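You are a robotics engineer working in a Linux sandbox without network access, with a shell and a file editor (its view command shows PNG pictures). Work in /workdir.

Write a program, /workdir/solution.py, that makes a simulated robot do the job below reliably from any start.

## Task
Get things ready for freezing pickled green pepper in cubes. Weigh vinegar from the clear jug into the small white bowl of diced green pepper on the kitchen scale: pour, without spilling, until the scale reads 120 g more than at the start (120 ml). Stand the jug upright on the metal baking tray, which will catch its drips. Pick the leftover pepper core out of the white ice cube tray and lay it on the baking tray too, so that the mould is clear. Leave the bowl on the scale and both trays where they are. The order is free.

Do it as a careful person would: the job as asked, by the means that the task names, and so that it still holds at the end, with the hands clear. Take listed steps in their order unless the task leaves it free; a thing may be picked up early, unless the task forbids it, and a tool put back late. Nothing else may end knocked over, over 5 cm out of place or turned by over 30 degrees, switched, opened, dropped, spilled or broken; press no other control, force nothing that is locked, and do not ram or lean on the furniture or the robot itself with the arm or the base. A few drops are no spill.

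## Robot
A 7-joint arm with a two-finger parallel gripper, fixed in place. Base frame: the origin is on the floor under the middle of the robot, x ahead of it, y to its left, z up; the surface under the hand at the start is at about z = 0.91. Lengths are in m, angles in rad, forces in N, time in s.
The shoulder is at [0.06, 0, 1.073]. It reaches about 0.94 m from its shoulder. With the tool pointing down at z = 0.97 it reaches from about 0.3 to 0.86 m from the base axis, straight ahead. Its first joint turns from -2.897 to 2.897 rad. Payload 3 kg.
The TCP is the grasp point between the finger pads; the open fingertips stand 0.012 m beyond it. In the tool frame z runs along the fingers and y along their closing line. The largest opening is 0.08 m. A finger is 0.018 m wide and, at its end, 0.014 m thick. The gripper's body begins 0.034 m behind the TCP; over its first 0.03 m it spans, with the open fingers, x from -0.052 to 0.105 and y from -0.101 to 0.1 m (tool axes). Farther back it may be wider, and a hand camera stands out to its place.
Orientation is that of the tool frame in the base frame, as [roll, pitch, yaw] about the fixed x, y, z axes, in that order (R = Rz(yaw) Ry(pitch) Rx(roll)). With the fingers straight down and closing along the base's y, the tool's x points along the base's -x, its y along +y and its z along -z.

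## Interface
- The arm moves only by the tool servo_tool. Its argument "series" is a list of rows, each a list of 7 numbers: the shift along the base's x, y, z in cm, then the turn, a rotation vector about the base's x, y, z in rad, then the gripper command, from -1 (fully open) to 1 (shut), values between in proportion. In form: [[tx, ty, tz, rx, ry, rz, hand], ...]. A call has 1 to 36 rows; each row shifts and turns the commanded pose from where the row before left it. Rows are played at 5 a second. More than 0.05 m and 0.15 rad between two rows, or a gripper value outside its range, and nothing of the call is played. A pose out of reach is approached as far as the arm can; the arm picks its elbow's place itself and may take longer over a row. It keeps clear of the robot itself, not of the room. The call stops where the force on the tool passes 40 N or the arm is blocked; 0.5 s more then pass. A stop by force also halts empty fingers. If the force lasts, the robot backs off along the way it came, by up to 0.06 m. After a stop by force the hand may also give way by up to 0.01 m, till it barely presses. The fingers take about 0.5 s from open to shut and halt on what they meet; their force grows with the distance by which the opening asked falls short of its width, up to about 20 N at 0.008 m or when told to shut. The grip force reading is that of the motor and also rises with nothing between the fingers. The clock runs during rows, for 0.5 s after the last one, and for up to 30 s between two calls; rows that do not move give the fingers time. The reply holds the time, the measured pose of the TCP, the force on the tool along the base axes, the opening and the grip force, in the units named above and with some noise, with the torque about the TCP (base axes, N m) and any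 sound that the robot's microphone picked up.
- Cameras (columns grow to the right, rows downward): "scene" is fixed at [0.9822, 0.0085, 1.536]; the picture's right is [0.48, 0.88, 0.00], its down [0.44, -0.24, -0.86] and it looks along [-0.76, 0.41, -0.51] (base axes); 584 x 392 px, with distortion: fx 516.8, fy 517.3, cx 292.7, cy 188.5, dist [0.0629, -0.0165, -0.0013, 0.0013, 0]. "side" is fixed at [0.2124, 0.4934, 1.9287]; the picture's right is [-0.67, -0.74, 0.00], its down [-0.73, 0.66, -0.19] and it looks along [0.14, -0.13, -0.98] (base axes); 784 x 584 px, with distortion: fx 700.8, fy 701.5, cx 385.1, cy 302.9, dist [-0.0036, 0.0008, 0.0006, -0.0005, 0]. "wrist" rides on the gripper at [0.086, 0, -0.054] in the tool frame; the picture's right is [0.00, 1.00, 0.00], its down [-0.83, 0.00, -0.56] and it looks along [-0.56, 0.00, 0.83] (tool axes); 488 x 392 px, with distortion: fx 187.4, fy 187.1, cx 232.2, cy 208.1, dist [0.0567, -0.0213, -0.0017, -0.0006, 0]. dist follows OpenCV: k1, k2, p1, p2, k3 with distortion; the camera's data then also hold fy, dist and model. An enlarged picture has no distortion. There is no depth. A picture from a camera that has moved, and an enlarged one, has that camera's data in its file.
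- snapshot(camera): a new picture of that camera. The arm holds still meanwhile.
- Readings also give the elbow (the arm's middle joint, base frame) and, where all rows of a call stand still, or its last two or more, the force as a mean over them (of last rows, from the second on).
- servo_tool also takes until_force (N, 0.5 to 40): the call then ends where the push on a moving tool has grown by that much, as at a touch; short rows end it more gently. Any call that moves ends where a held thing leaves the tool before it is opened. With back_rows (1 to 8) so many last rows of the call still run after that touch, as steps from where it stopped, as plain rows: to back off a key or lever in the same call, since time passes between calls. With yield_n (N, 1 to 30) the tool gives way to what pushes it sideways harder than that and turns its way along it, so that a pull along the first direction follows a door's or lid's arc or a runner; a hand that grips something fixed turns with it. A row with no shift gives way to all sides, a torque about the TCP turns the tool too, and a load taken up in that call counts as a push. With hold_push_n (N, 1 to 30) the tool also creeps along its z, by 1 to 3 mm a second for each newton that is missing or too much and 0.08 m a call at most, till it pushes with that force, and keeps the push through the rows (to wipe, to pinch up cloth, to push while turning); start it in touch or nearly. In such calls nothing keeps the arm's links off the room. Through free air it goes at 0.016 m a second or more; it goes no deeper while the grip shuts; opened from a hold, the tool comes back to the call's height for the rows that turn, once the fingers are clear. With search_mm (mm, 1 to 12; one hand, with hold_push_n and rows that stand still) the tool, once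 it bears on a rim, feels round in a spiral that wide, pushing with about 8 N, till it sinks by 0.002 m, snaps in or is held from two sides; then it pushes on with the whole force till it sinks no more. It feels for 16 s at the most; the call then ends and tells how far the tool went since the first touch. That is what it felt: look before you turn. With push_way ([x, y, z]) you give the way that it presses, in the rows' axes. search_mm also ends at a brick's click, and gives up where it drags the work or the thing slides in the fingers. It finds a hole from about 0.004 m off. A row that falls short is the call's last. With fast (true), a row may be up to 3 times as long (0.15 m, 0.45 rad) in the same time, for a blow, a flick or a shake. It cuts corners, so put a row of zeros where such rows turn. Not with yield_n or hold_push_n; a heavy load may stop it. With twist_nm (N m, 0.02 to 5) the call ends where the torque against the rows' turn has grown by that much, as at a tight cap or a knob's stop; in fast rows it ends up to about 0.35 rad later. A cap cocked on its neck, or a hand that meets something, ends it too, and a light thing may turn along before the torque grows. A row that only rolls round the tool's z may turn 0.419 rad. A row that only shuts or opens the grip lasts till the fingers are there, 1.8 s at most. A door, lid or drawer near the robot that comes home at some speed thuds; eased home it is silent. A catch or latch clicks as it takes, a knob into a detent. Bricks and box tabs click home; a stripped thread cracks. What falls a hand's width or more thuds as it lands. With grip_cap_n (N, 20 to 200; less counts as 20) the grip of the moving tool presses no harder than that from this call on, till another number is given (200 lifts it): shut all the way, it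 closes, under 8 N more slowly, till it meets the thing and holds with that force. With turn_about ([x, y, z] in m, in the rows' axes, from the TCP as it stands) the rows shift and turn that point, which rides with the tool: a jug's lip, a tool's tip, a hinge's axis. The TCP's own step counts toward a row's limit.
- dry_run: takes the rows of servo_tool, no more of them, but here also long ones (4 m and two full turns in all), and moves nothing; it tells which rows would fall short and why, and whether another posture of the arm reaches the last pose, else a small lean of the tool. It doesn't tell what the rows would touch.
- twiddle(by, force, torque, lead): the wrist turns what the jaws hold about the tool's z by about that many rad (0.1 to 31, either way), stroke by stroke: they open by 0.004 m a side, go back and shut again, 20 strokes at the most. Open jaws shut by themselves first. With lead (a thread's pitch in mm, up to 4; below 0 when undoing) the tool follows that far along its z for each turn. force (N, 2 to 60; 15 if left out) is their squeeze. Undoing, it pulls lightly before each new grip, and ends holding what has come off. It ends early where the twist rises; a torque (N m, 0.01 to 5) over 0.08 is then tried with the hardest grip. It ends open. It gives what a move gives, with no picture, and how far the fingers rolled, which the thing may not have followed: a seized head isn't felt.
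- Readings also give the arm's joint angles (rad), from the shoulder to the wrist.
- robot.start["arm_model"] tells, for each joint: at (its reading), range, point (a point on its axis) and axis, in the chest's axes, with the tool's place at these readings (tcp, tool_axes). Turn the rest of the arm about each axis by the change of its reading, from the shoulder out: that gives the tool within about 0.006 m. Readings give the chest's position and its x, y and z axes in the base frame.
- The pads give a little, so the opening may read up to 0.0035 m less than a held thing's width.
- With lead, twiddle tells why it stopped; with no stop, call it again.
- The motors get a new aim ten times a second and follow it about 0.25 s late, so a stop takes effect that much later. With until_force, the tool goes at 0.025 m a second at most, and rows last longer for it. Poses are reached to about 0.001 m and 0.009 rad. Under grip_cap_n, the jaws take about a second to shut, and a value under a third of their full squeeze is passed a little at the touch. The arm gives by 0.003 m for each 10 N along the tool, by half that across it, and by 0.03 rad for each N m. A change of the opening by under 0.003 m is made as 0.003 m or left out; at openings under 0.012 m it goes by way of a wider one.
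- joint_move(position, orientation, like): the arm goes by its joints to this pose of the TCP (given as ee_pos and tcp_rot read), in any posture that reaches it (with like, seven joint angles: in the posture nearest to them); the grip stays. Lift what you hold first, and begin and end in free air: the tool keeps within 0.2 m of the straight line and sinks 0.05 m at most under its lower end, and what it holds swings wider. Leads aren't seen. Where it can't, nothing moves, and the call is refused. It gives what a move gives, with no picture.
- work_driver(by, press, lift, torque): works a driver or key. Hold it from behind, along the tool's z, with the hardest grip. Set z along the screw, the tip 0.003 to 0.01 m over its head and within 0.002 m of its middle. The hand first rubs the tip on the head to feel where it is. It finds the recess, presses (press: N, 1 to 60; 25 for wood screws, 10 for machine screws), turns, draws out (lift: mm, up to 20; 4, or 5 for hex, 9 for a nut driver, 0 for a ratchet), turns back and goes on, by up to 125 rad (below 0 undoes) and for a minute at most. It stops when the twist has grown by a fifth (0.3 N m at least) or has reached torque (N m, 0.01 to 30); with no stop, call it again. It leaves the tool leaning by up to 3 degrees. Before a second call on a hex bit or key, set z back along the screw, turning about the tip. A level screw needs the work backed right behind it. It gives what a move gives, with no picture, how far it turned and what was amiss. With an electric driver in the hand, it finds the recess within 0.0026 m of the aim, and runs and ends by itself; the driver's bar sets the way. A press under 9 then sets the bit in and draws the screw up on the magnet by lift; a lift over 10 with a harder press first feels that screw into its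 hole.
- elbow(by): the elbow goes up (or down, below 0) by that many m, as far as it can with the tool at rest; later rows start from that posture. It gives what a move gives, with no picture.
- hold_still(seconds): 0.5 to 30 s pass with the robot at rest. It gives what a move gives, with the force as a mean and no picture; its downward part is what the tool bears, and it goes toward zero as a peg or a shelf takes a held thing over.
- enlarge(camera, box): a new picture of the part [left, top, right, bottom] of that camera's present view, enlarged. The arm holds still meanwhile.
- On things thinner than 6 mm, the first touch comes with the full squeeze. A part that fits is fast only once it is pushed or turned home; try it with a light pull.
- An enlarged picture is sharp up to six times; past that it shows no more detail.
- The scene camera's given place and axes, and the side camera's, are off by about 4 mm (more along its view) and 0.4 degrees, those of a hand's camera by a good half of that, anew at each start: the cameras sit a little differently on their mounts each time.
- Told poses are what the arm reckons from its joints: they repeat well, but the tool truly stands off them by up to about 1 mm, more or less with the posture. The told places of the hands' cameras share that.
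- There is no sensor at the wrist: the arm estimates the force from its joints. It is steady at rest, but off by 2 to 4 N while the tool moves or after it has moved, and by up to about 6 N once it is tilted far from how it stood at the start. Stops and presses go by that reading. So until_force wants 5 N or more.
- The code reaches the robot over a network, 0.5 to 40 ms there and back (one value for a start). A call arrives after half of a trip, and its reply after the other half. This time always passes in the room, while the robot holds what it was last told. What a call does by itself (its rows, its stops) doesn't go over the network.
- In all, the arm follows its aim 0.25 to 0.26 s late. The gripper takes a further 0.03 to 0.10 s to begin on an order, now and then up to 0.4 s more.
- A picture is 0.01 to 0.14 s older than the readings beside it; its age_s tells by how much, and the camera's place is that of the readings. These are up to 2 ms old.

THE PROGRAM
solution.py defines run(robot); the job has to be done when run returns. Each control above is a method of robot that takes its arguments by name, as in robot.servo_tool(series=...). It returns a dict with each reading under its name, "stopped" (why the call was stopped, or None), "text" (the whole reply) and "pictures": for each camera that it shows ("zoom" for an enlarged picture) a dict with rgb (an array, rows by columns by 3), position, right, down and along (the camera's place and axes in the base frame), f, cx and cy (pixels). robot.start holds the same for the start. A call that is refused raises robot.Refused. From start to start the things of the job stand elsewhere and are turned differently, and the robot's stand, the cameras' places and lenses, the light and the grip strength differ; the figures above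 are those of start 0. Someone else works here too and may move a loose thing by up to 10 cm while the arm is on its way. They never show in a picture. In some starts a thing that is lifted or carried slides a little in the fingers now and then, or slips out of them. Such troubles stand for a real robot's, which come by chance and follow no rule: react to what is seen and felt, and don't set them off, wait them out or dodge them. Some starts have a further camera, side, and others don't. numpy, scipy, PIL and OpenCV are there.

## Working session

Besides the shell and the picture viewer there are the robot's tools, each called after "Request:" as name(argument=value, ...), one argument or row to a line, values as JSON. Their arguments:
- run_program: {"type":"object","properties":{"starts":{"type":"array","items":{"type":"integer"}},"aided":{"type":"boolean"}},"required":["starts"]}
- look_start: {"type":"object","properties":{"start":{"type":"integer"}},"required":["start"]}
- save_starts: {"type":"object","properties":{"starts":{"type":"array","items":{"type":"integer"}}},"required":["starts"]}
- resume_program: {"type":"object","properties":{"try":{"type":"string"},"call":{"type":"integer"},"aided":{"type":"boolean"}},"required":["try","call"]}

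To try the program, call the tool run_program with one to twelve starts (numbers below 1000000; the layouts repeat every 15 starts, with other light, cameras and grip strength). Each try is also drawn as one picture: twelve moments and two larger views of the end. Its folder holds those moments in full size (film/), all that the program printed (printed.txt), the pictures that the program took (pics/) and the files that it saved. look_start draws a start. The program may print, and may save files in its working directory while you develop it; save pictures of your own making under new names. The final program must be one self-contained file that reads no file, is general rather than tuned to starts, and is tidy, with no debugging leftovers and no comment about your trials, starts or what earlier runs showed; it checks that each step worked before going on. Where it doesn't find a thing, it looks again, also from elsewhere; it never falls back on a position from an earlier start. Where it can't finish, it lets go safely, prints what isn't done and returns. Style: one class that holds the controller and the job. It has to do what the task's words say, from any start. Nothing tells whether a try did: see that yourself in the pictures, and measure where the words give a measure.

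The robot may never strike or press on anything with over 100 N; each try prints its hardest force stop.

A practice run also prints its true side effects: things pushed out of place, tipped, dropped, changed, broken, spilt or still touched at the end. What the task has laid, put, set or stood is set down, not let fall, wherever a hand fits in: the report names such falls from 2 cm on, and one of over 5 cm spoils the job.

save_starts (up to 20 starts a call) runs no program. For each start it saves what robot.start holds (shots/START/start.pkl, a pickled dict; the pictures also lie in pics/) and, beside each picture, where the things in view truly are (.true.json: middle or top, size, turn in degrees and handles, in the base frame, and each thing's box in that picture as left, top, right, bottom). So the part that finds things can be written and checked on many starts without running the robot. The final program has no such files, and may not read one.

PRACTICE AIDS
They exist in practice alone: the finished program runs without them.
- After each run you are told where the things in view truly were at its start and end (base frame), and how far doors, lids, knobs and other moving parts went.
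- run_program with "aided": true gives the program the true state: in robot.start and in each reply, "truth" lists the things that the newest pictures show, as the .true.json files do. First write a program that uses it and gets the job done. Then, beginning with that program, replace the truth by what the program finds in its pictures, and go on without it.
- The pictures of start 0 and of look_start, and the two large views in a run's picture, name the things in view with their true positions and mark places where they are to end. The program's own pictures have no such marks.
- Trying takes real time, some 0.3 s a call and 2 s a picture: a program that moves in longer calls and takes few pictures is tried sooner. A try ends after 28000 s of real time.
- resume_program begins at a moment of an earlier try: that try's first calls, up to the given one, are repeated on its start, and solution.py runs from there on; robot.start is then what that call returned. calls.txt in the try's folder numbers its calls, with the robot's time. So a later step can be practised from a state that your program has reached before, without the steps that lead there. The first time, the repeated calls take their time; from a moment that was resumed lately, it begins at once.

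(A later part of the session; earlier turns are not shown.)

```bash
cd /workdir && sed -n 480,1062p solution.py
```

```text
        for camera in self.camera_order():
            if self.update(name, camera):
                if camera != "wrist" and abs(self.places[name] - known) < 0.015:
                    self.places[name] = known
                return
        raise RuntimeError(f"no camera shows the {name}")

    def camera_order(self):
        return sorted(self.cameras, key=lambda camera: camera != "wrist")

    def hover(self, place, height=TRAVEL):
        """Holds the open hand so that its camera looks down at a place from the robot's side."""
        self.opening = 0.08
        self.travel(self.sheltered(place), -self.headings["scale"], height)

    def middle(self):
        return (2 * self.places["tray"] + self.places["mould"] + self.places["scale"]) / 4

    def lookouts(self):
        """Takes the hand to one high place over the counter after another."""
        for offset in (-0.03 - 0.04j, 0.12 - 0.14j, 0.1 + 0.1j, -0.08 - 0.2j, -0.1 + 0.1j):
            self.hover(self.middle() + offset * self.headings["scale"], OVERVIEW)
            yield

    def locate(self, name):
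        """Finds a thing from right above it: where it was last seen, or else where other views suggest."""
        def leads():
            if name in self.places:
                yield self.places[name]
            hints = []
            for _ in self.lookouts():
                wide = self.matches(name, [self.snapshot("scene"), self.snapshot("wrist")], self.middle(), 0.45)[:4]
                yield from (place for fit, place, _ in wide if fit > SHAPES[name][2])
                hints += wide
            yield from (place for _, place, _ in sorted(hints, key=lambda match: -match[0])[:12])

        tried = []
        for place in leads():
            if any(abs(place - earlier) < 0.02 for earlier in tried):
                continue
            tried.append(place)
            found = []
            for offset in (0, 0.07 + 0.07j, 0.07 - 0.07j):
                self.hover(place + offset * self.headings["scale"], TRAVEL if name == "jug" else TRAVEL + 0.06)
                found += self.sightings(name, place)
                if not found or any(fit > 0.4 for fit, _, _ in found):
                    break
            if self.accept(name, found):
                return
        raise RuntimeError(f"the {name} is not to be seen")

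    def find_bottle(self):
        """Notes where the tall red bottle stands, which the hand has to keep away from."""
        places, votes = square(self.middle(), 0.6, 0.005), 0
        for picture in (*self.cameras.values(), *map(self.snapshot, self.cameras)):
            for height in np.arange(-0.095, 0.24, 0.01):
                view, seen = top_view(picture, places, height)
                weight = np.interp(height, (-0.05, 0, 0.1, 0.17, 0.19), (-1, 1, 1, 2, -2))
                votes = votes + weight * (is_red(view) & seen)
        votes = ndimage.gaussian_filter(votes, 2)
        if votes.max() > 10:
            self.places["bottle"] = places.flat[votes.argmax()]

    def find_core(self, picture, near, reach):
        """The place and axis of a red collar that has a green stem by it or lies where it is expected, or None."""
        height = self.floor_at(near) + 0.018
        for _ in range(2):
            places = square(near, reach, 0.001)
            view, seen = top_view(picture, places, height)
            red = cv2.morphologyEx(np.uint8(is_red(view) & seen), cv2.MORPH_CLOSE, np.ones((5, 5)))
            green, collars = places[is_green(view) & seen], []
            for contour in cv2.findContours(red, cv2.RETR_EXTERNAL, cv2.CHAIN_APPROX_NONE)[0]:
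                hull = cv2.moments(cv2.convexHull(contour))
                if 150 < hull["m00"] < 2600:
                    place = places[0, 0] + 0.001 * complex(hull["m10"], hull["m01"]) / hull["m00"]
                    across = np.sqrt(complex(hull["mu20"] - hull["mu02"], 2 * hull["mu11"]) + 1e-9)
                    expected = abs(place - near) < 0.025 or self.floor_at(place) == MOULD_TOP
                    collars.append((np.sum(np.abs(green - place) < 0.04) + 25 * expected, place, 1j * unit(across)))
            evidence, near, axis = max(collars, key=lambda collar: collar[0], default=(0, 0, 0))
            if evidence < 25:
                return None
            height, reach = self.floor_at(near) + 0.018, 0.06
        self.places["core"] = near
        return near, axis

    def locate_core(self):
        """Finds the core from right above it, and returns its place and axis."""
        def leads():
            yield self.places.get("core", self.places["mould"])
            for _ in self.lookouts():
                for camera in self.camera_order():
                    found = self.find_core(self.snapshot(camera), self.middle(), 0.5)
                    if found:
                        yield found[0]

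        for place in leads():
            for _ in range(3):
                self.hover(place + 0.06 * self.headings["scale"])
                found = self.find_core(self.close_up("wrist", place, MOULD_TOP, 0.17), place, 0.2)
                if not found:
                    break
                if abs(found[0] - place) < 0.04:
                    return found
                place = found[0]
        raise RuntimeError("the core is not to be seen")

    def read_digits(self, picture):
        """The number of grams that the display shows, or None."""
        facing = self.headings["scale"]
        for count, spacing in ((3, 0.0111), (2, 0.012), (1, 0.012)):
            places = square(self.places["scale"] + facing * DISPLAY, 0.052, spacing / 24, -1j * facing)
            ink = -cv2.GaussianBlur(top_view(picture, places, SCALE_TOP)[0].mean(-1)[::-1], (0, 0), 0.8)
            *digits, letter = (cv2.matchTemplate(ink, glyph, cv2.TM_CCOEFF_NORMED) for glyph in GLYPHS)
            letter[:11] = letter[:, :len(letter) // 2] = 0
            row, column = np.unravel_index(letter.argmax(), letter.shape)
            cells = np.array([[fits[row - 11:row - 4, max(left - 3, 0):max(left + 4, 1)].max() for fits in digits]
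                              for left in column - 36 - 24 * np.arange(count + 1)])
            if letter.max() > 0.7 and cells[:-1].max(1).min() > 0.75 and cells[-1].max() < 0.6:
                return int(cells[:-1].argmax(1) @ 10 ** np.arange(count))
        return None

    def read_scale(self):
        """The first reading that a camera gives and that agrees with the last one, or None."""
        for camera in self.camera_order():
            display = self.places["scale"] + self.headings["scale"] * DISPLAY
            grams = self.read_digits(self.close_up(camera, display, SCALE_TOP, 0.05))
            if grams is not None and (self.grams is None or -15 < grams - self.grams < 45):
                return grams
        return None

    def settle(self):
        """Waits till the scale reads the same twice."""
        last = None
        for attempt in range(8):
            self.state = self.robot.hold_still(seconds=0.5)
            grams = self.read_scale()
            if grams is None and attempt % 2:
                self.find_again("scale")
            if grams is not None and last is not None and abs(grams - last) <= attempt // 3:
                self.grams = grams
                return
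            last = grams
        raise RuntimeError("the scale gives no steady reading")

    def survey(self):
        """Finds the scale and the trays, first roughly and then from close by."""
        self.calibrate()
        pictures = list(self.cameras.values())
        for reach, turn in ((0.38, 0), (0.44, 35), (0.38, -35), (0.44, 0), (None, None)):
            for name in {"scale", "mould", "tray"} - set(self.places):
                self.accept(name, [match for picture in pictures
                                   for match in self.matches(name, [picture], self.shoulder + 0.2, 0.85)])
            if len(self.places) >= 3:
                break
            if reach is None:
                raise RuntimeError("the scale or a tray is not to be seen")
            # The air is free toward the things that have been found, so the hand looks out from there.
            lead = self.places.get("tray") or next(iter(self.places.values()), plan(self.pose()[0]))
            outward = unit(lead - self.shoulder)
            self.swing(point(self.shoulder + reach * outward, OVERVIEW), -outward * spin(turn), speed=0.1)
            pictures = [self.snapshot(camera) for camera in self.cameras]
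        next(self.lookouts())
        self.calibrate()
        for name in [name for name in ("scale", "mould", "tray") if not self.update(name)]:
            self.locate(name)
        self.places["bowl"] = self.places["scale"] + 0.02 * self.headings["scale"]
        self.accept("jug", self.matches("jug", [self.snapshot("scene"), self.snapshot("wrist")], self.middle(), 0.45))

    # The core

    def core_spot(self, heading):
        """A place at an end of the tray, not so near the shoulder that the elbow must swing out, nor near the jug."""
        x, y = combinations(np.linspace(-0.085, 0.085, 18), np.linspace(-0.03, 0.03, 7)).T
        spots = self.places["tray"] + self.headings["tray"] * (x + 1j * y)
        cramped = np.maximum(0.335 - abs(spots - self.shoulder), 0)
        crowded = np.maximum(0.11 - self.gap_to("jug", spots, heading), 0)
        awkward = 0.3 * abs(y) - abs(x) + 0.02 * abs(spots - self.places["mould"])
        return spots[np.argmin(20 * cramped + 5 * crowded + awkward)]

    def jug_spot(self):
        """The place on the tray at the other end from the core."""
        spots = self.places["tray"] + self.headings["tray"] * np.array([-0.06, 0.06])
        return spots[np.argmax(abs(spots - self.places.get("core", self.shoulder)))]

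    def plan_core_grip(self, core, axis):
        """A grip on the core with room for the fingers and the hand: across it if possible, and not one that failed."""
        choices, floor, facing = [], self.floor_at(core), self.headings["scale"]
        shifts = np.linspace(-0.008, 0.008, 5)
        for angle, depth, ahead, aside in combinations(np.arange(0, 360, 30), (0.018, 0.0145), shifts, shifts):
            heading, skew, shift = axis * spin(angle), spin(angle).imag ** 2, complex(ahead, aside)
            place, opening, kind = core + heading * shift, 0.064 + 0.016 * skew, (angle % 180, depth)
            finger = rounded(0.018, 0.014, 0.001, 1j * (opening / 2 + 0.007))
            height = max(floor + depth, self.highest_edge(place + heading * np.r_[finger, -finger]) + 0.014)
            past_scale = max(((place + heading * HAND - self.places["scale"]) / facing).imag.max() - 0.205, 0)
            cramped = past_scale + 0.004 * (heading / facing).real + (not self.has_room(place, heading))
            unsure = abs(height - floor - 0.018) + 0.01 * skew + 0.3 * abs(shift) + 0.008 * self.core_grips.count(kind)
            choices.append((cramped + unsure, kind, (place, heading, height, opening)))
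        _, kind, grip = min(choices, key=lambda choice: choice[0])
        self.core_grips.append(kind)
        return grip

    def pick_core(self):
        core, axis = self.locate_core()
        self.update("mould")
        place, heading, height, self.opening = self.plan_core_grip(core, axis)
        self.travel(place, heading, height + 0.07)
        found = self.find_core(self.close_up("wrist", core, height, 0.06), core, 0.06)
        if not found or abs(found[0] - core) > 0.018:
            raise RuntimeError("the core has moved")
        self.move(point(place, height + 0.04))
        self.descend(place, height)
        # The core is soft: close in small steps, and stop at the first firm touch.
        self.opening -= 0.011
        while self.state["gripper_force"] < 5 and self.opening > 0.012:
            self.set_opening(self.opening - 0.0032, grip_cap_n=20)
        self.held = "core"
        self.move(point(place, self.carrying_height(place)), speed=0.05)
        if not self.holds_something():
            raise RuntimeError("the core did not come up")

    def holds_something(self):
        return self.state["width"] > 0.008 and self.state["gripper_force"] > 2

    def carrying_height(self, places):
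        """High over the mould, so that the core does not catch in it, and low elsewhere."""
        local = (places - self.places["mould"]) / self.headings["mould"]
        outside = np.maximum(abs(local.real) - 0.135, abs(local.imag) - 0.052)
        return np.interp(outside, (0.01, 0.045), (OVER_MOULD, CARRY_CORE))

    def lay_core(self):
        position, axes = self.pose()
        spot = self.core_spot(plan(axes[:, 0]))
        way = np.linspace(plan(position), spot, int(abs(spot - plan(position)) / 0.022) + 2)[1:]
        path = [position, *point(way, self.carrying_height(way)), point(spot, TRAY_FLOOR + 0.044)]
        self.play([self.row(shift) for shift in np.diff(path, axis=0)])
        if not self.holds_something():
            raise RuntimeError("the core slipped out")
        self.places["core"] = spot
        self.release_here(TRAY_FLOOR + 0.016)

    def release_here(self, lowest):
        """Lowers the hand till what it holds touches down, and opens it."""
        self.move(point(plan(self.pose()[0]), lowest), speed=0.02, until_force=5)
        self.set_opening(min(self.state["width"] + 0.024, 0.08))
        self.held = None
        self.rise()

    def core_is_on_tray(self):
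        place, _ = self.locate_core()
        self.update("tray")
        return self.lies_on("tray", place, 0.24, 0.15) and abs(place - self.jug_spot()) > 0.1

    def clear_mould(self):
        self.find_again("tray")
        self.pick_core()
        self.lay_core()
        if not self.core_is_on_tray():
            raise RuntimeError("the core lies off the tray")

    # The jug

    def handle_pose(self, angle=0, shift=0):
        """The place and heading of the hand on the jug's handle, were the jug turned and shifted by so much."""
        spout = self.headings["jug"] * spin(angle)
        return self.places["jug"] + shift - spout * self.handle_reach, spout

    def rim_pose(self, bearing, side, angle=0, shift=0):
        """The same for a pinch on its rim, at a bearing from the spout."""
        outward = self.headings["jug"] * spin(bearing + angle)
        return self.places["jug"] + shift + 0.057 * outward, 1j * side * outward

    def come_to_jug(self, pose_of, opening):
        """Brings the fingers to just above a part of the jug, making sure on the way that it still stands there."""
        self.opening = opening
        place, heading = pose_of()
        self.travel(self.drawn_in(place), heading, TRAVEL + 0.02)
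        found = self.sightings("jug", self.places["jug"], "wrist", 0.012, self.headings["jug"])
        if not self.accept("jug", found, 0.22):
            raise RuntimeError("the jug has moved")
        place, heading = pose_of()
        self.move(point(place, OVER_JUG), frame(heading))
        self.move(point(place, 0.172))
        return place
< truncated lines 284-286 >
...ith a shift, let the hand get at the jug's handle; None if there are none."""
        choices = []
        for bearing, side, angle in combinations(np.r_[-130:-49:20, 50:131:20], (-1, 1), np.arange(-180, 181, 15)):
            path = [self.rim_pose(bearing, side, share * angle, share * shift) for share in np.linspace(0, 1, 7)]
            handle = self.handle_pose(angle, shift)
            smooth = np.abs(np.diff([self.wrist_angle(*pose) for pose in path])).max() < 1
            if (shift or abs(angle) > 20) and smooth and all(self.has_room(*pose) for pose in (*path, handle)):
                stretch = max(abs(place - self.shoulder) for place, _ in path) + abs(handle[0] - self.shoulder)
                later_turn = self.wrist_angle(self.staging_place(), self.pouring_heading()) - self.wrist_angle(*handle)
                choices.append((stretch + 0.02 * (abs(np.radians(angle)) + abs(later_turn)), bearing, side, angle))
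        for _, bearing, side, angle in sorted(choices)[:40]:
            if all(self.reaches(*self.rim_pose(bearing, side, *way), OVER_JUG, PINCH) for way in ((), (angle, shift))):
                return bearing, side, angle, shift
        return None

    def turn_jug(self, bearing, side, angle, shift):
        """Takes the jug by its rim, turns and shifts it just above the counter, and sets it down."""
        self.descend(self.come_to_jug(lambda: self.rim_pose(bearing, side), 0.036), PINCH)
        self.set_opening(0, grip_cap_n=200)
        if self.state["width"] < 0.001:
            raise RuntimeError("the fingers missed the jug's rim")
        position = self.pose()[0]
        self.move(position + (0.025 if shift else 0.012) * UP, speed=0.03)
        axis = point(self.places["jug"], position[2] - COUNTER) - position
        self.play(self.steps(point(shift, -COUNTER), UP * np.radians(angle), 0.05, 0.4), turn_about=axis.tolist())
        self.move(point(plan(self.pose()[0]), PINCH - 0.025), speed=0.02, until_force=8)
        self.set_opening(0.036)
        self.places["jug"] += shift
        self.locate("jug")

    def straighten_jug(self):
        """Moves the jug back to its last good place if it has landed where it may lean on the scale or the tray."""
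        self.locate("jug")
        place = self.places["jug"]
        on_edge = self.lies_on("tray", place, 0.47, 0.38) and not self.lies_on("tray", place, *JUG_ROOM)
        if abs(self.good_place - place) > 0.02 and (on_edge or self.lies_on("scale", place, 0.39, 0.34)):
            turn = self.plan_turn(self.good_place - place)
            if turn:
                self.turn_jug(*turn)

    def grip_jug(self):
        self.locate("jug")
        self.find_bottle()
        for turns_left in (2, 1, 0):
            if self.has_room(*self.handle_pose()) and self.reaches(*self.handle_pose(), CARRY_JUG, HANDLE[2]):
                break
            turn = turns_left and self.plan_turn()
            if not turn:
                raise RuntimeError("the jug stands where the hand cannot take it")
            self.turn_jug(*turn)
        # Fingers that meet under the top of the handle try again a little higher.
        for height in (HANDLE[2], HANDLE[2] + 0.004):
            place = self.come_to_jug(self.handle_pose, 0.064)
            if vinegar_share(self.snapshot("wrist"), self.places["jug"]) < 0.75:
                raise RuntimeError("the jug has moved")
            self.descend(place, self.floor_at(self.places["jug"]) + height)
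            self.set_opening(0, grip_cap_n=20)
            if 0.017 < self.state["width"] < 0.026:
                self.held, self.good_place = "jug", self.places["jug"]
                return
            self.set_opening(0.064)
        raise RuntimeError("the fingers missed the jug's handle")

    def jug_points(self, points, holds, axes):
        """Where points of the held jug are from the TCP, for each of the holds."""
        pitch, ahead, above, beside = np.moveaxis(holds, -1, 0).reshape(4, *holds.shape[:-1], *[1] * (points.ndim - 1))
        x, y, z = np.moveaxis(points - HANDLE, -1, 0)
        cos, sin = np.cos(np.radians(pitch)), np.sin(np.radians(pitch))
        return np.stack([cos * x + sin * z + ahead, y + beside, cos * z - sin * x + above], -1) @ axes.T

    def measure_hold(self, leeway):
        """Fits the jug's rim in the hand camera's picture, within so many degrees; tells whether it showed."""
        if not self.holds_something():
            raise RuntimeError("the jug slipped out")
        position, axes = self.pose()

        def rim_at(holds):
            return position + self.jug_points(JUG_RIM, holds, axes)

        pitches = np.arange(max(self.hold[0] - leeway, 0), min(self.hold[0] + leeway, 100) + 1, 1.5)
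        slides = np.arange(-0.009, 0.007, 0.003)
        holds = combinations(pitches, self.hold[1] + slides, self.hold[2] + slides, (-0.002, 0, 0.002))
        picture = self.enlarge("wrist", rim_at(combinations(pitches, *self.hold[1:3, None], (-0.015, 0.015))))
        rough, fine = (edge_gauge(picture, position - 0.06 * axes[:, 2], tolerance) for tolerance in (0.0012, 0.0005))
        seeds = [part[rough(rim_at(part)).mean(-1).argmax()] for part in np.array_split(holds, len(pitches) // 3)]
        holds = np.array([climb(fine, rim_at, seed, (0.8, 0.0015, 0.0015, 0.001)) for seed in seeds])
        fits = [overall_fit(ratings) for ratings in fine(rim_at(holds))]
        fits -= 6 * np.linalg.norm(holds[:, 1:] - self.hold[1:], axis=1)
        if fits.max() > 0.22:
            self.hold = holds[fits.argmax()]
        return fits.max() > 0.22

    def check_hold(self):
        """Follows the jug in the fingers, and calls for a new grip if it has slid far with much left to pour."""
        if self.measure_hold(12) and self.hold[1:3] @ (0.6, 0.8) < -0.017 and self.goal - self.grams > 40:
            raise RuntimeError("the jug is sliding out of the fingers")

    def jug_offset(self, local, axes, pitch=None):
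        """From the TCP to a point of the jug, at its present pitch in the hand or another one."""
        return self.jug_points(local, np.array([self.hold[0] if pitch is None else pitch, *self.hold[1:3], 0]), axes)

    def pouring_heading(self):
        """Across the arm and along the display, so that the jug does not hide it."""
        return unit(self.places["bowl"] - 0.11j * self.headings["scale"] - self.shoulder) * spin(80)

    def staging_place(self):
        return self.places["bowl"] + self.pouring_heading() * (-0.25 + 0.11j)

    def lift_jug(self):
        """Lifts the jug, which pivots in the light grip, and lets it settle at a pitch that suits pouring."""
        position, axes = self.pose()
        lip = self.places["jug"] + self.headings["jug"] * LIP[0]
        nearest = min(abs(self.places.get(name, lip + 1) - lip) for name in ("bowl", "bottle"))
        ahead = np.clip(nearest - 0.08, 0, 0.05 if self.floor_at(self.places["jug"]) else 0.025)
        self.hold = np.array([23, -0.004, -0.003, 0])
        self.move(position + axes @ [ahead, 0, 0.035], speed=0.025)
        self.move(position + axes @ [ahead, 0, 0.075], speed=0.02)
        self.move(point(plan(self.pose()[0]), CARRY_JUG), speed=0.06)
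        stage, heading = point(self.staging_place(), CARRY_JUG), self.pouring_heading()
        self.move(stage, speed=0.08)
        self.swing(stage, heading)
        lean = 44
        self.hold[0] += lean
        for _ in range(4):
            self.move(stage, frame(heading, -lean), turn_speed=0.2)
            if not self.measure_hold(100) or self.hold[0] < lean + 11:
                break
            if self.hold[0] > 66:
                self.set_opening(0, grip_cap_n=200)
                return
            lean += np.clip(71 - self.hold[0], 3, 12)
        # Fingertips too near the jug's wall keep it from pivoting, so the next grip is farther back.
        self.handle_reach = min(self.handle_reach + 0.003, 0.084)
        raise RuntimeError("the jug does not hang as it should")

    def pouring_pose(self, pitch):
        """The pose, at a pitch of the hand, with the lip over the bowl and the jug's belly clear of its rim."""
        heading, tilt = self.pouring_heading(), np.radians(pitch + self.hold[0])
        axes = frame(heading, pitch, -10)
        lip = point(self.places["bowl"] - 0.015 * heading, BOWL_RIM + 0.02 + 0.045 / np.tan(min(tilt, 1.4)))
        return lip - self.jug_offset(LIP, axes), axes

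    def come_to_bowl(self):
        self.find_again("bowl")
        for tilt in (33, 44):
            self.check_hold()
            position, axes = self.pouring_pose(tilt - self.hold[0])
            self.move(point(plan(self.pose()[0]), max(position[2] - COUNTER, CARRY_JUG)), axes, 0.08, 0.2)
        self.move(position, speed=0.08)
        self.check_hold()
        self.update("bowl")
        self.pitch = self.brink - 5 - self.hold[0]
        self.aim = self.pouring_pose(self.pitch)
        self.move(*self.aim, 0.08, 0.2)

    def tilt_by(self, degrees):
        """Tilts the jug about its lip, from the last aim so that the noise of the readings stays out of the flow."""
        self.pitch += degrees
        (start, start_axes), self.aim = self.aim, self.pouring_pose(self.pitch)
        turn = Rotation.from_matrix(self.aim[1] @ start_axes.T).as_rotvec()
        self.play(self.steps(self.aim[0] - start, turn, 0.1, 0.4))

    def pour_portion(self):
        """Pours most of what is missing, or the last of it, steering the flow by the display."""
        first, clock, flow = self.grams, self.state["clock"], 0.0
        reserve = 24 if self.goal - first > 35 else 0.5
        for count in range(1, 80):
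            missing = self.goal - self.grams
            if missing <= reserve + 0.6 * flow or self.pitch + self.hold[0] > 100:
                break
            wanted = np.clip(missing / 5, 1.2, 8)
            flowing = self.grams > first + 1
            self.tilt_by(max(0.045 * wanted + 0.1 * (wanted - flow), -1) if flowing else np.clip(missing / 50, 0.3, 2))
            grams = self.read_scale()
            if grams is None:
                break
            flow += 0.45 * ((grams - self.grams) / (self.state["clock"] - clock) - flow)
            self.grams, clock = grams, self.state["clock"]
            if flowing:
                self.brink = self.pitch + self.hold[0]
            if count % 8 == 0 and missing > 40:
                self.check_hold()

    def pour(self):
        """Pours in portions, since the scale reads true only once the vinegar has come to rest."""
        self.come_to_bowl()
        for _ in range(8):
            self.pour_portion()
            self.tilt_by(-5)
            self.settle()
            if self.grams >= self.goal - 1:
                return
            if self.pitch + self.hold[0] > 94:
                break
            self.check_hold()
            self.tilt_by(4)
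        raise RuntimeError("too little vinegar came out")

    def stand_jug(self):
        """Carries the jug to the tray, sets the front of its base down and draws it upright over that edge."""
        if self.aim:
            self.move(*self.pouring_pose(45 - self.hold[0]), 0.1, 0.4)
            self.aim = None
        heading, lean = unit(plan(self.pose()[1][:, 1])) / 1j, max(self.hold[0] - 40, 0)
        axes = frame(heading, -lean)
        level = max(self.pose()[0][2] - COUNTER, CARRY_JUG)
        self.move(point(plan(self.pose()[0]), level), speed=0.06)
        self.move(point(self.staging_place(), level), speed=0.08)
        self.move(None, axes, turn_speed=0.25)
        self.find_again("tray")
        self.find_core(self.close_up("wrist", self.places["tray"], TRAY_FLOOR, 0.17), self.places["tray"], 0.17)
        spot = self.jug_spot()
        shares = np.linspace(1, 0, 19)
        toes = point(spot + (TOE[0] + 0.015 * shares) * heading, TRAY_FLOOR - 0.001 + 0.005 * shares)
        self.move(toes[0] + 0.046 * UP - self.jug_offset(TOE, axes), speed=0.08)
        self.set_opening(0, grip_cap_n=20)
        if not self.measure_hold(12):
            self.measure_hold(100)
        pitches = lean + shares * (self.hold[0] - lean)
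        path = [toe - self.jug_offset(TOE, axes, pitch) for toe, pitch in zip(toes, pitches)]
        self.move(path[0], speed=0.04)
        self.play([self.row(shift) for shift in np.diff(path, axis=0)])
        self.places["jug"] = self.good_place = spot
        self.set_opening(0.06)
        self.held = None
        self.move(self.pose()[0] + 0.07 * axes[:, 2], speed=0.08)
        self.rise()

    def jug_is_on_tray(self):
        self.locate("jug")
        self.update("tray")
        return self.lies_on("tray", self.places["jug"], *JUG_ROOM)

    def weigh_vinegar(self):
        if self.good_place:
            self.straighten_jug()
        self.hover(self.places["scale"] - 0.1 * self.headings["scale"])
        self.calibrate()
        self.find_again("scale")
        self.settle()
        self.goal = self.goal or self.grams + AMOUNT
        thirsty = self.grams < self.goal - 2
        if thirsty or not self.jug_is_on_tray():
            self.grip_jug()
            self.lift_jug()
            if thirsty:
                self.pour()
            self.stand_jug()
            if not self.jug_is_on_tray():
                raise RuntimeError("the jug stands off the tray")

    # The job

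    def let_go(self):
        """Sets down whatever the hand still holds, and draws the hand back."""
        if self.held == "jug" and self.holds_something():
            try:
                self.stand_jug()
            except RuntimeError:
                self.move(point(self.staging_place(), CARRY_JUG), speed=0.05, until_force=10)
                self.release_here(HANDLE[2])
        elif self.held == "core" and self.holds_something():
            self.release_here(0.016)
        self.held = self.aim = None
        self.set_opening(max(self.opening, 0.045))
        self.rise()

    def attempt(self, step, tries):
        """Runs a step till it works; returns its last trouble if it never does."""
        for _ in range(tries):
            try:
                step()
                return None
            except (RuntimeError, self.robot.Refused) as error:
                trouble = error
            try:
                self.let_go()
            except (RuntimeError, self.robot.Refused):
                pass
        return trouble

    def run(self):
        trouble = self.attempt(self.survey, 3)
        if trouble:
            print(f"Nothing is done: {trouble}.")
            return
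        trouble = self.attempt(self.clear_mould, 10)
        if trouble:
            print(f"Not done: the core is not laid on the baking tray ({trouble}).")
        trouble = self.attempt(self.weigh_vinegar, 10)
        if trouble:
            print(f"Not done: weighing the vinegar and standing the jug on the baking tray ({trouble}).")
        if self.goal:
            print(f"The scale reads {self.grams - self.goal + AMOUNT} g more than at the start.")


def run(robot):
    Job(robot).run()
```

```bash
cd /workdir && cd runs/071_start143/pics && python3 ../../../mont.py /workdir/v/a143.png 5 256 072_zoom.png 075_zoom.png 078_zoom.png 082_zoom.png 083_zoom.png 101_zoom.png 102_zoom.png 110_zoom.png 117_zoom.png 119_zoom.png 120_zoom.png 122_zoom.png 124_zoom.png 126_zoom.png 127_zoom.png 128_zoom.png 132_zoom.png 133_zoom.png 134_zoom.png 136_zoom.png 137_zoom.png 138_zoom.png 139_zoom.png 140_zoom.png 141_zoom.png; cd /workdir; ls runs/071_start138/pics | grep png | tr '\n' ' '; echo; sed -n 55,135p runs/071_start138/calls.txt | tr '\n' ';'; ls runs/071_start143/film; cat mont.py
```

```text
000_scene.png 000_side.png 000_wrist.png 001_wrist.png 005_wrist.png 006_zoom.png 007_zoom.png 008_zoom.png 009_scene.png 010_wrist.png 011_zoom.png 014_zoom.png 015_zoom.png 020_zoom.png 038_zoom.png 039_zoom.png 042_wrist.png 043_zoom.png 045_zoom.png 047_zoom.png 051_scene.png 052_wrist.png 055_zoom.png 058_scene.png 059_wrist.png 061_zoom.png 062_scene.png 063_wrist.png 064_side.png 070_zoom.png 084_zoom.png 089_zoom.png 092_wrist.png 104_zoom.png 107_zoom.png 108_zoom.png 111_zoom.png 112_zoom.png 116_zoom.png 127_zoom.png 130_wrist.png 131_zoom.png 133_zoom.png 135_zoom.png 139_zoom.png 140_scene.png 141_wrist.png 142_side.png 146_zoom.png 150_wrist.png 161_zoom.png 163_zoom.png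 164_zoom.png 166_zoom.png 169_zoom.png 170_zoom.png 174_zoom.png 176_zoom.png 178_zoom.png 180_zoom.png 182_zoom.png 184_zoom.png 186_zoom.png 188_zoom.png 189_zoom.png 191_zoom.png 193_zoom.png 195_zoom.png 198_zoom.png 200_zoom.png 202_zoom.png 204_zoom.png 206_zoom.png 207_zoom.png 209_zoom.png 211_zoom.png 213_zoom.png 215_zoom.png 218_zoom.png 220_zoom.png 223_zoom.png 225_zoom.png 229_zoom.png 230_zoom.png 234_zoom.png 244_zoom.png 245_zoom.png 
55 55.9 s snapshot;56 55.9 s snapshot;57 57.6 s dry_run;58 57.6 s dry_run;59 60.9 s servo_tool;60 61.7 s servo_tool;61 61.7 s enlarge;62 63.0 s servo_tool;63 63.7 s servo_tool;64 65.8 s servo_tool;65 66.9 s servo_tool;66 68.1 s servo_tool;67 70.0 s servo_tool;68 71.4 s servo_tool;69 72.5 s servo_tool;70 73.4 s servo_tool;71 74.5 s servo_tool;72 77.1 s servo_tool;73 77.1 s enlarge;74 77.4 s dry_run;75 81.3 s servo_tool;76 82.0 s servo_tool;77 82.1 s enlarge;78 83.2 s servo_tool;79 84.0 s servo_tool;80 84.0 s snapshot;81 86.3 s servo_tool;82 87.5 s servo_tool;83 89.8 s servo_tool;84 92.3 s servo_tool;85 93.4 s servo_tool;86 94.5 s servo_tool;87 100.6 s servo_tool;88 105.1 s servo_tool;89 105.1 s enlarge;90 106.4 s servo_tool;91 106.4 s enlarge;92 106.5 s enlarge;93 107.4 s servo_tool;94 108.5 s servo_tool;95 108.5 s enlarge;96 109.1 s enlarge;97 113.2 s servo_tool;98 114.2 s servo_tool;99 114.2 s enlarge;100 116.0 s servo_tool;101 120.1 s servo_tool;102 121.3 s servo_tool;103 122.8 s servo_tool;104 124.5 s servo_tool;105 125.5 s servo_tool;106 126.4 s servo_tool;107 129.3 s servo_tool;108 129.3 s enlarge;109 131.8 s servo_tool;110 132.5 s servo_tool;111 132.5 s snapshot;112 132.8 s enlarge;113 134.3 s hold_still;114 134.3 s enlarge;115 135.3 s hold_still;116 135.4 s enlarge;117 137.3 s servo_tool;118 138.0 s servo_tool;119 138.1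 s enlarge;120 138.4 s snapshot;121 138.4 s snapshot;122 138.4 s snapshot;123 140.0 s dry_run;124 143.0 s servo_tool;125 143.9 s servo_tool;126 143.9 s enlarge;127 145.1 s servo_tool;128 145.8 s servo_tool;129 145.8 s snapshot;130 148.0 s servo_tool;131 149.3 s servo_tool;132 152.5 s servo_tool;133 155.0 s servo_tool;134 156.1 s servo_tool;135 159.8 s servo_tool;00_0s.png
01_20s.png
02_37s.png
03_52s.png
04_72s.png
05_89s.png
06_101s.png
07_120s.png
08_141s.png
09_168s.png
10_198s.png
11_227s.png
import cv2,numpy as np,sys
def mont(files,cols,w,out,labels=None):
    ims=[]
    for i,f in enumerate(files):
        im=cv2.imread(f) if isinstance(f,str) else f
        h=int(im.shape[0]*w/im.shape[1]); im=cv2.resize(im,(w,h),interpolation=cv2.INTER_AREA if w<im.shape[1] else cv2.INTER_CUBIC)
        cv2.putText(im,str(labels[i] if labels else i),(5,18),0,0.6,(0,255,255),2)
        ims.append(im)
    H=max(i.shape[0] for i in ims)
    ims=[np.pad(i,((0,H-i.shape[0]),(0,0),(0,0))) for i in ims]
    while len(ims)%cols: ims.append(np.zeros_like(ims[0]))
    cv2.imwrite(out,np.vstack([np.hstack(ims[i:i+cols]) for i in range(0,len(ims),cols)]))
if __name__=='__main__':
    mont(sys.argv[4:],int(sys.argv[2]),int(sys.argv[3]),sys.argv[1],[f.split('/')[-1][:-4] for f in sys.argv[4:]])
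```

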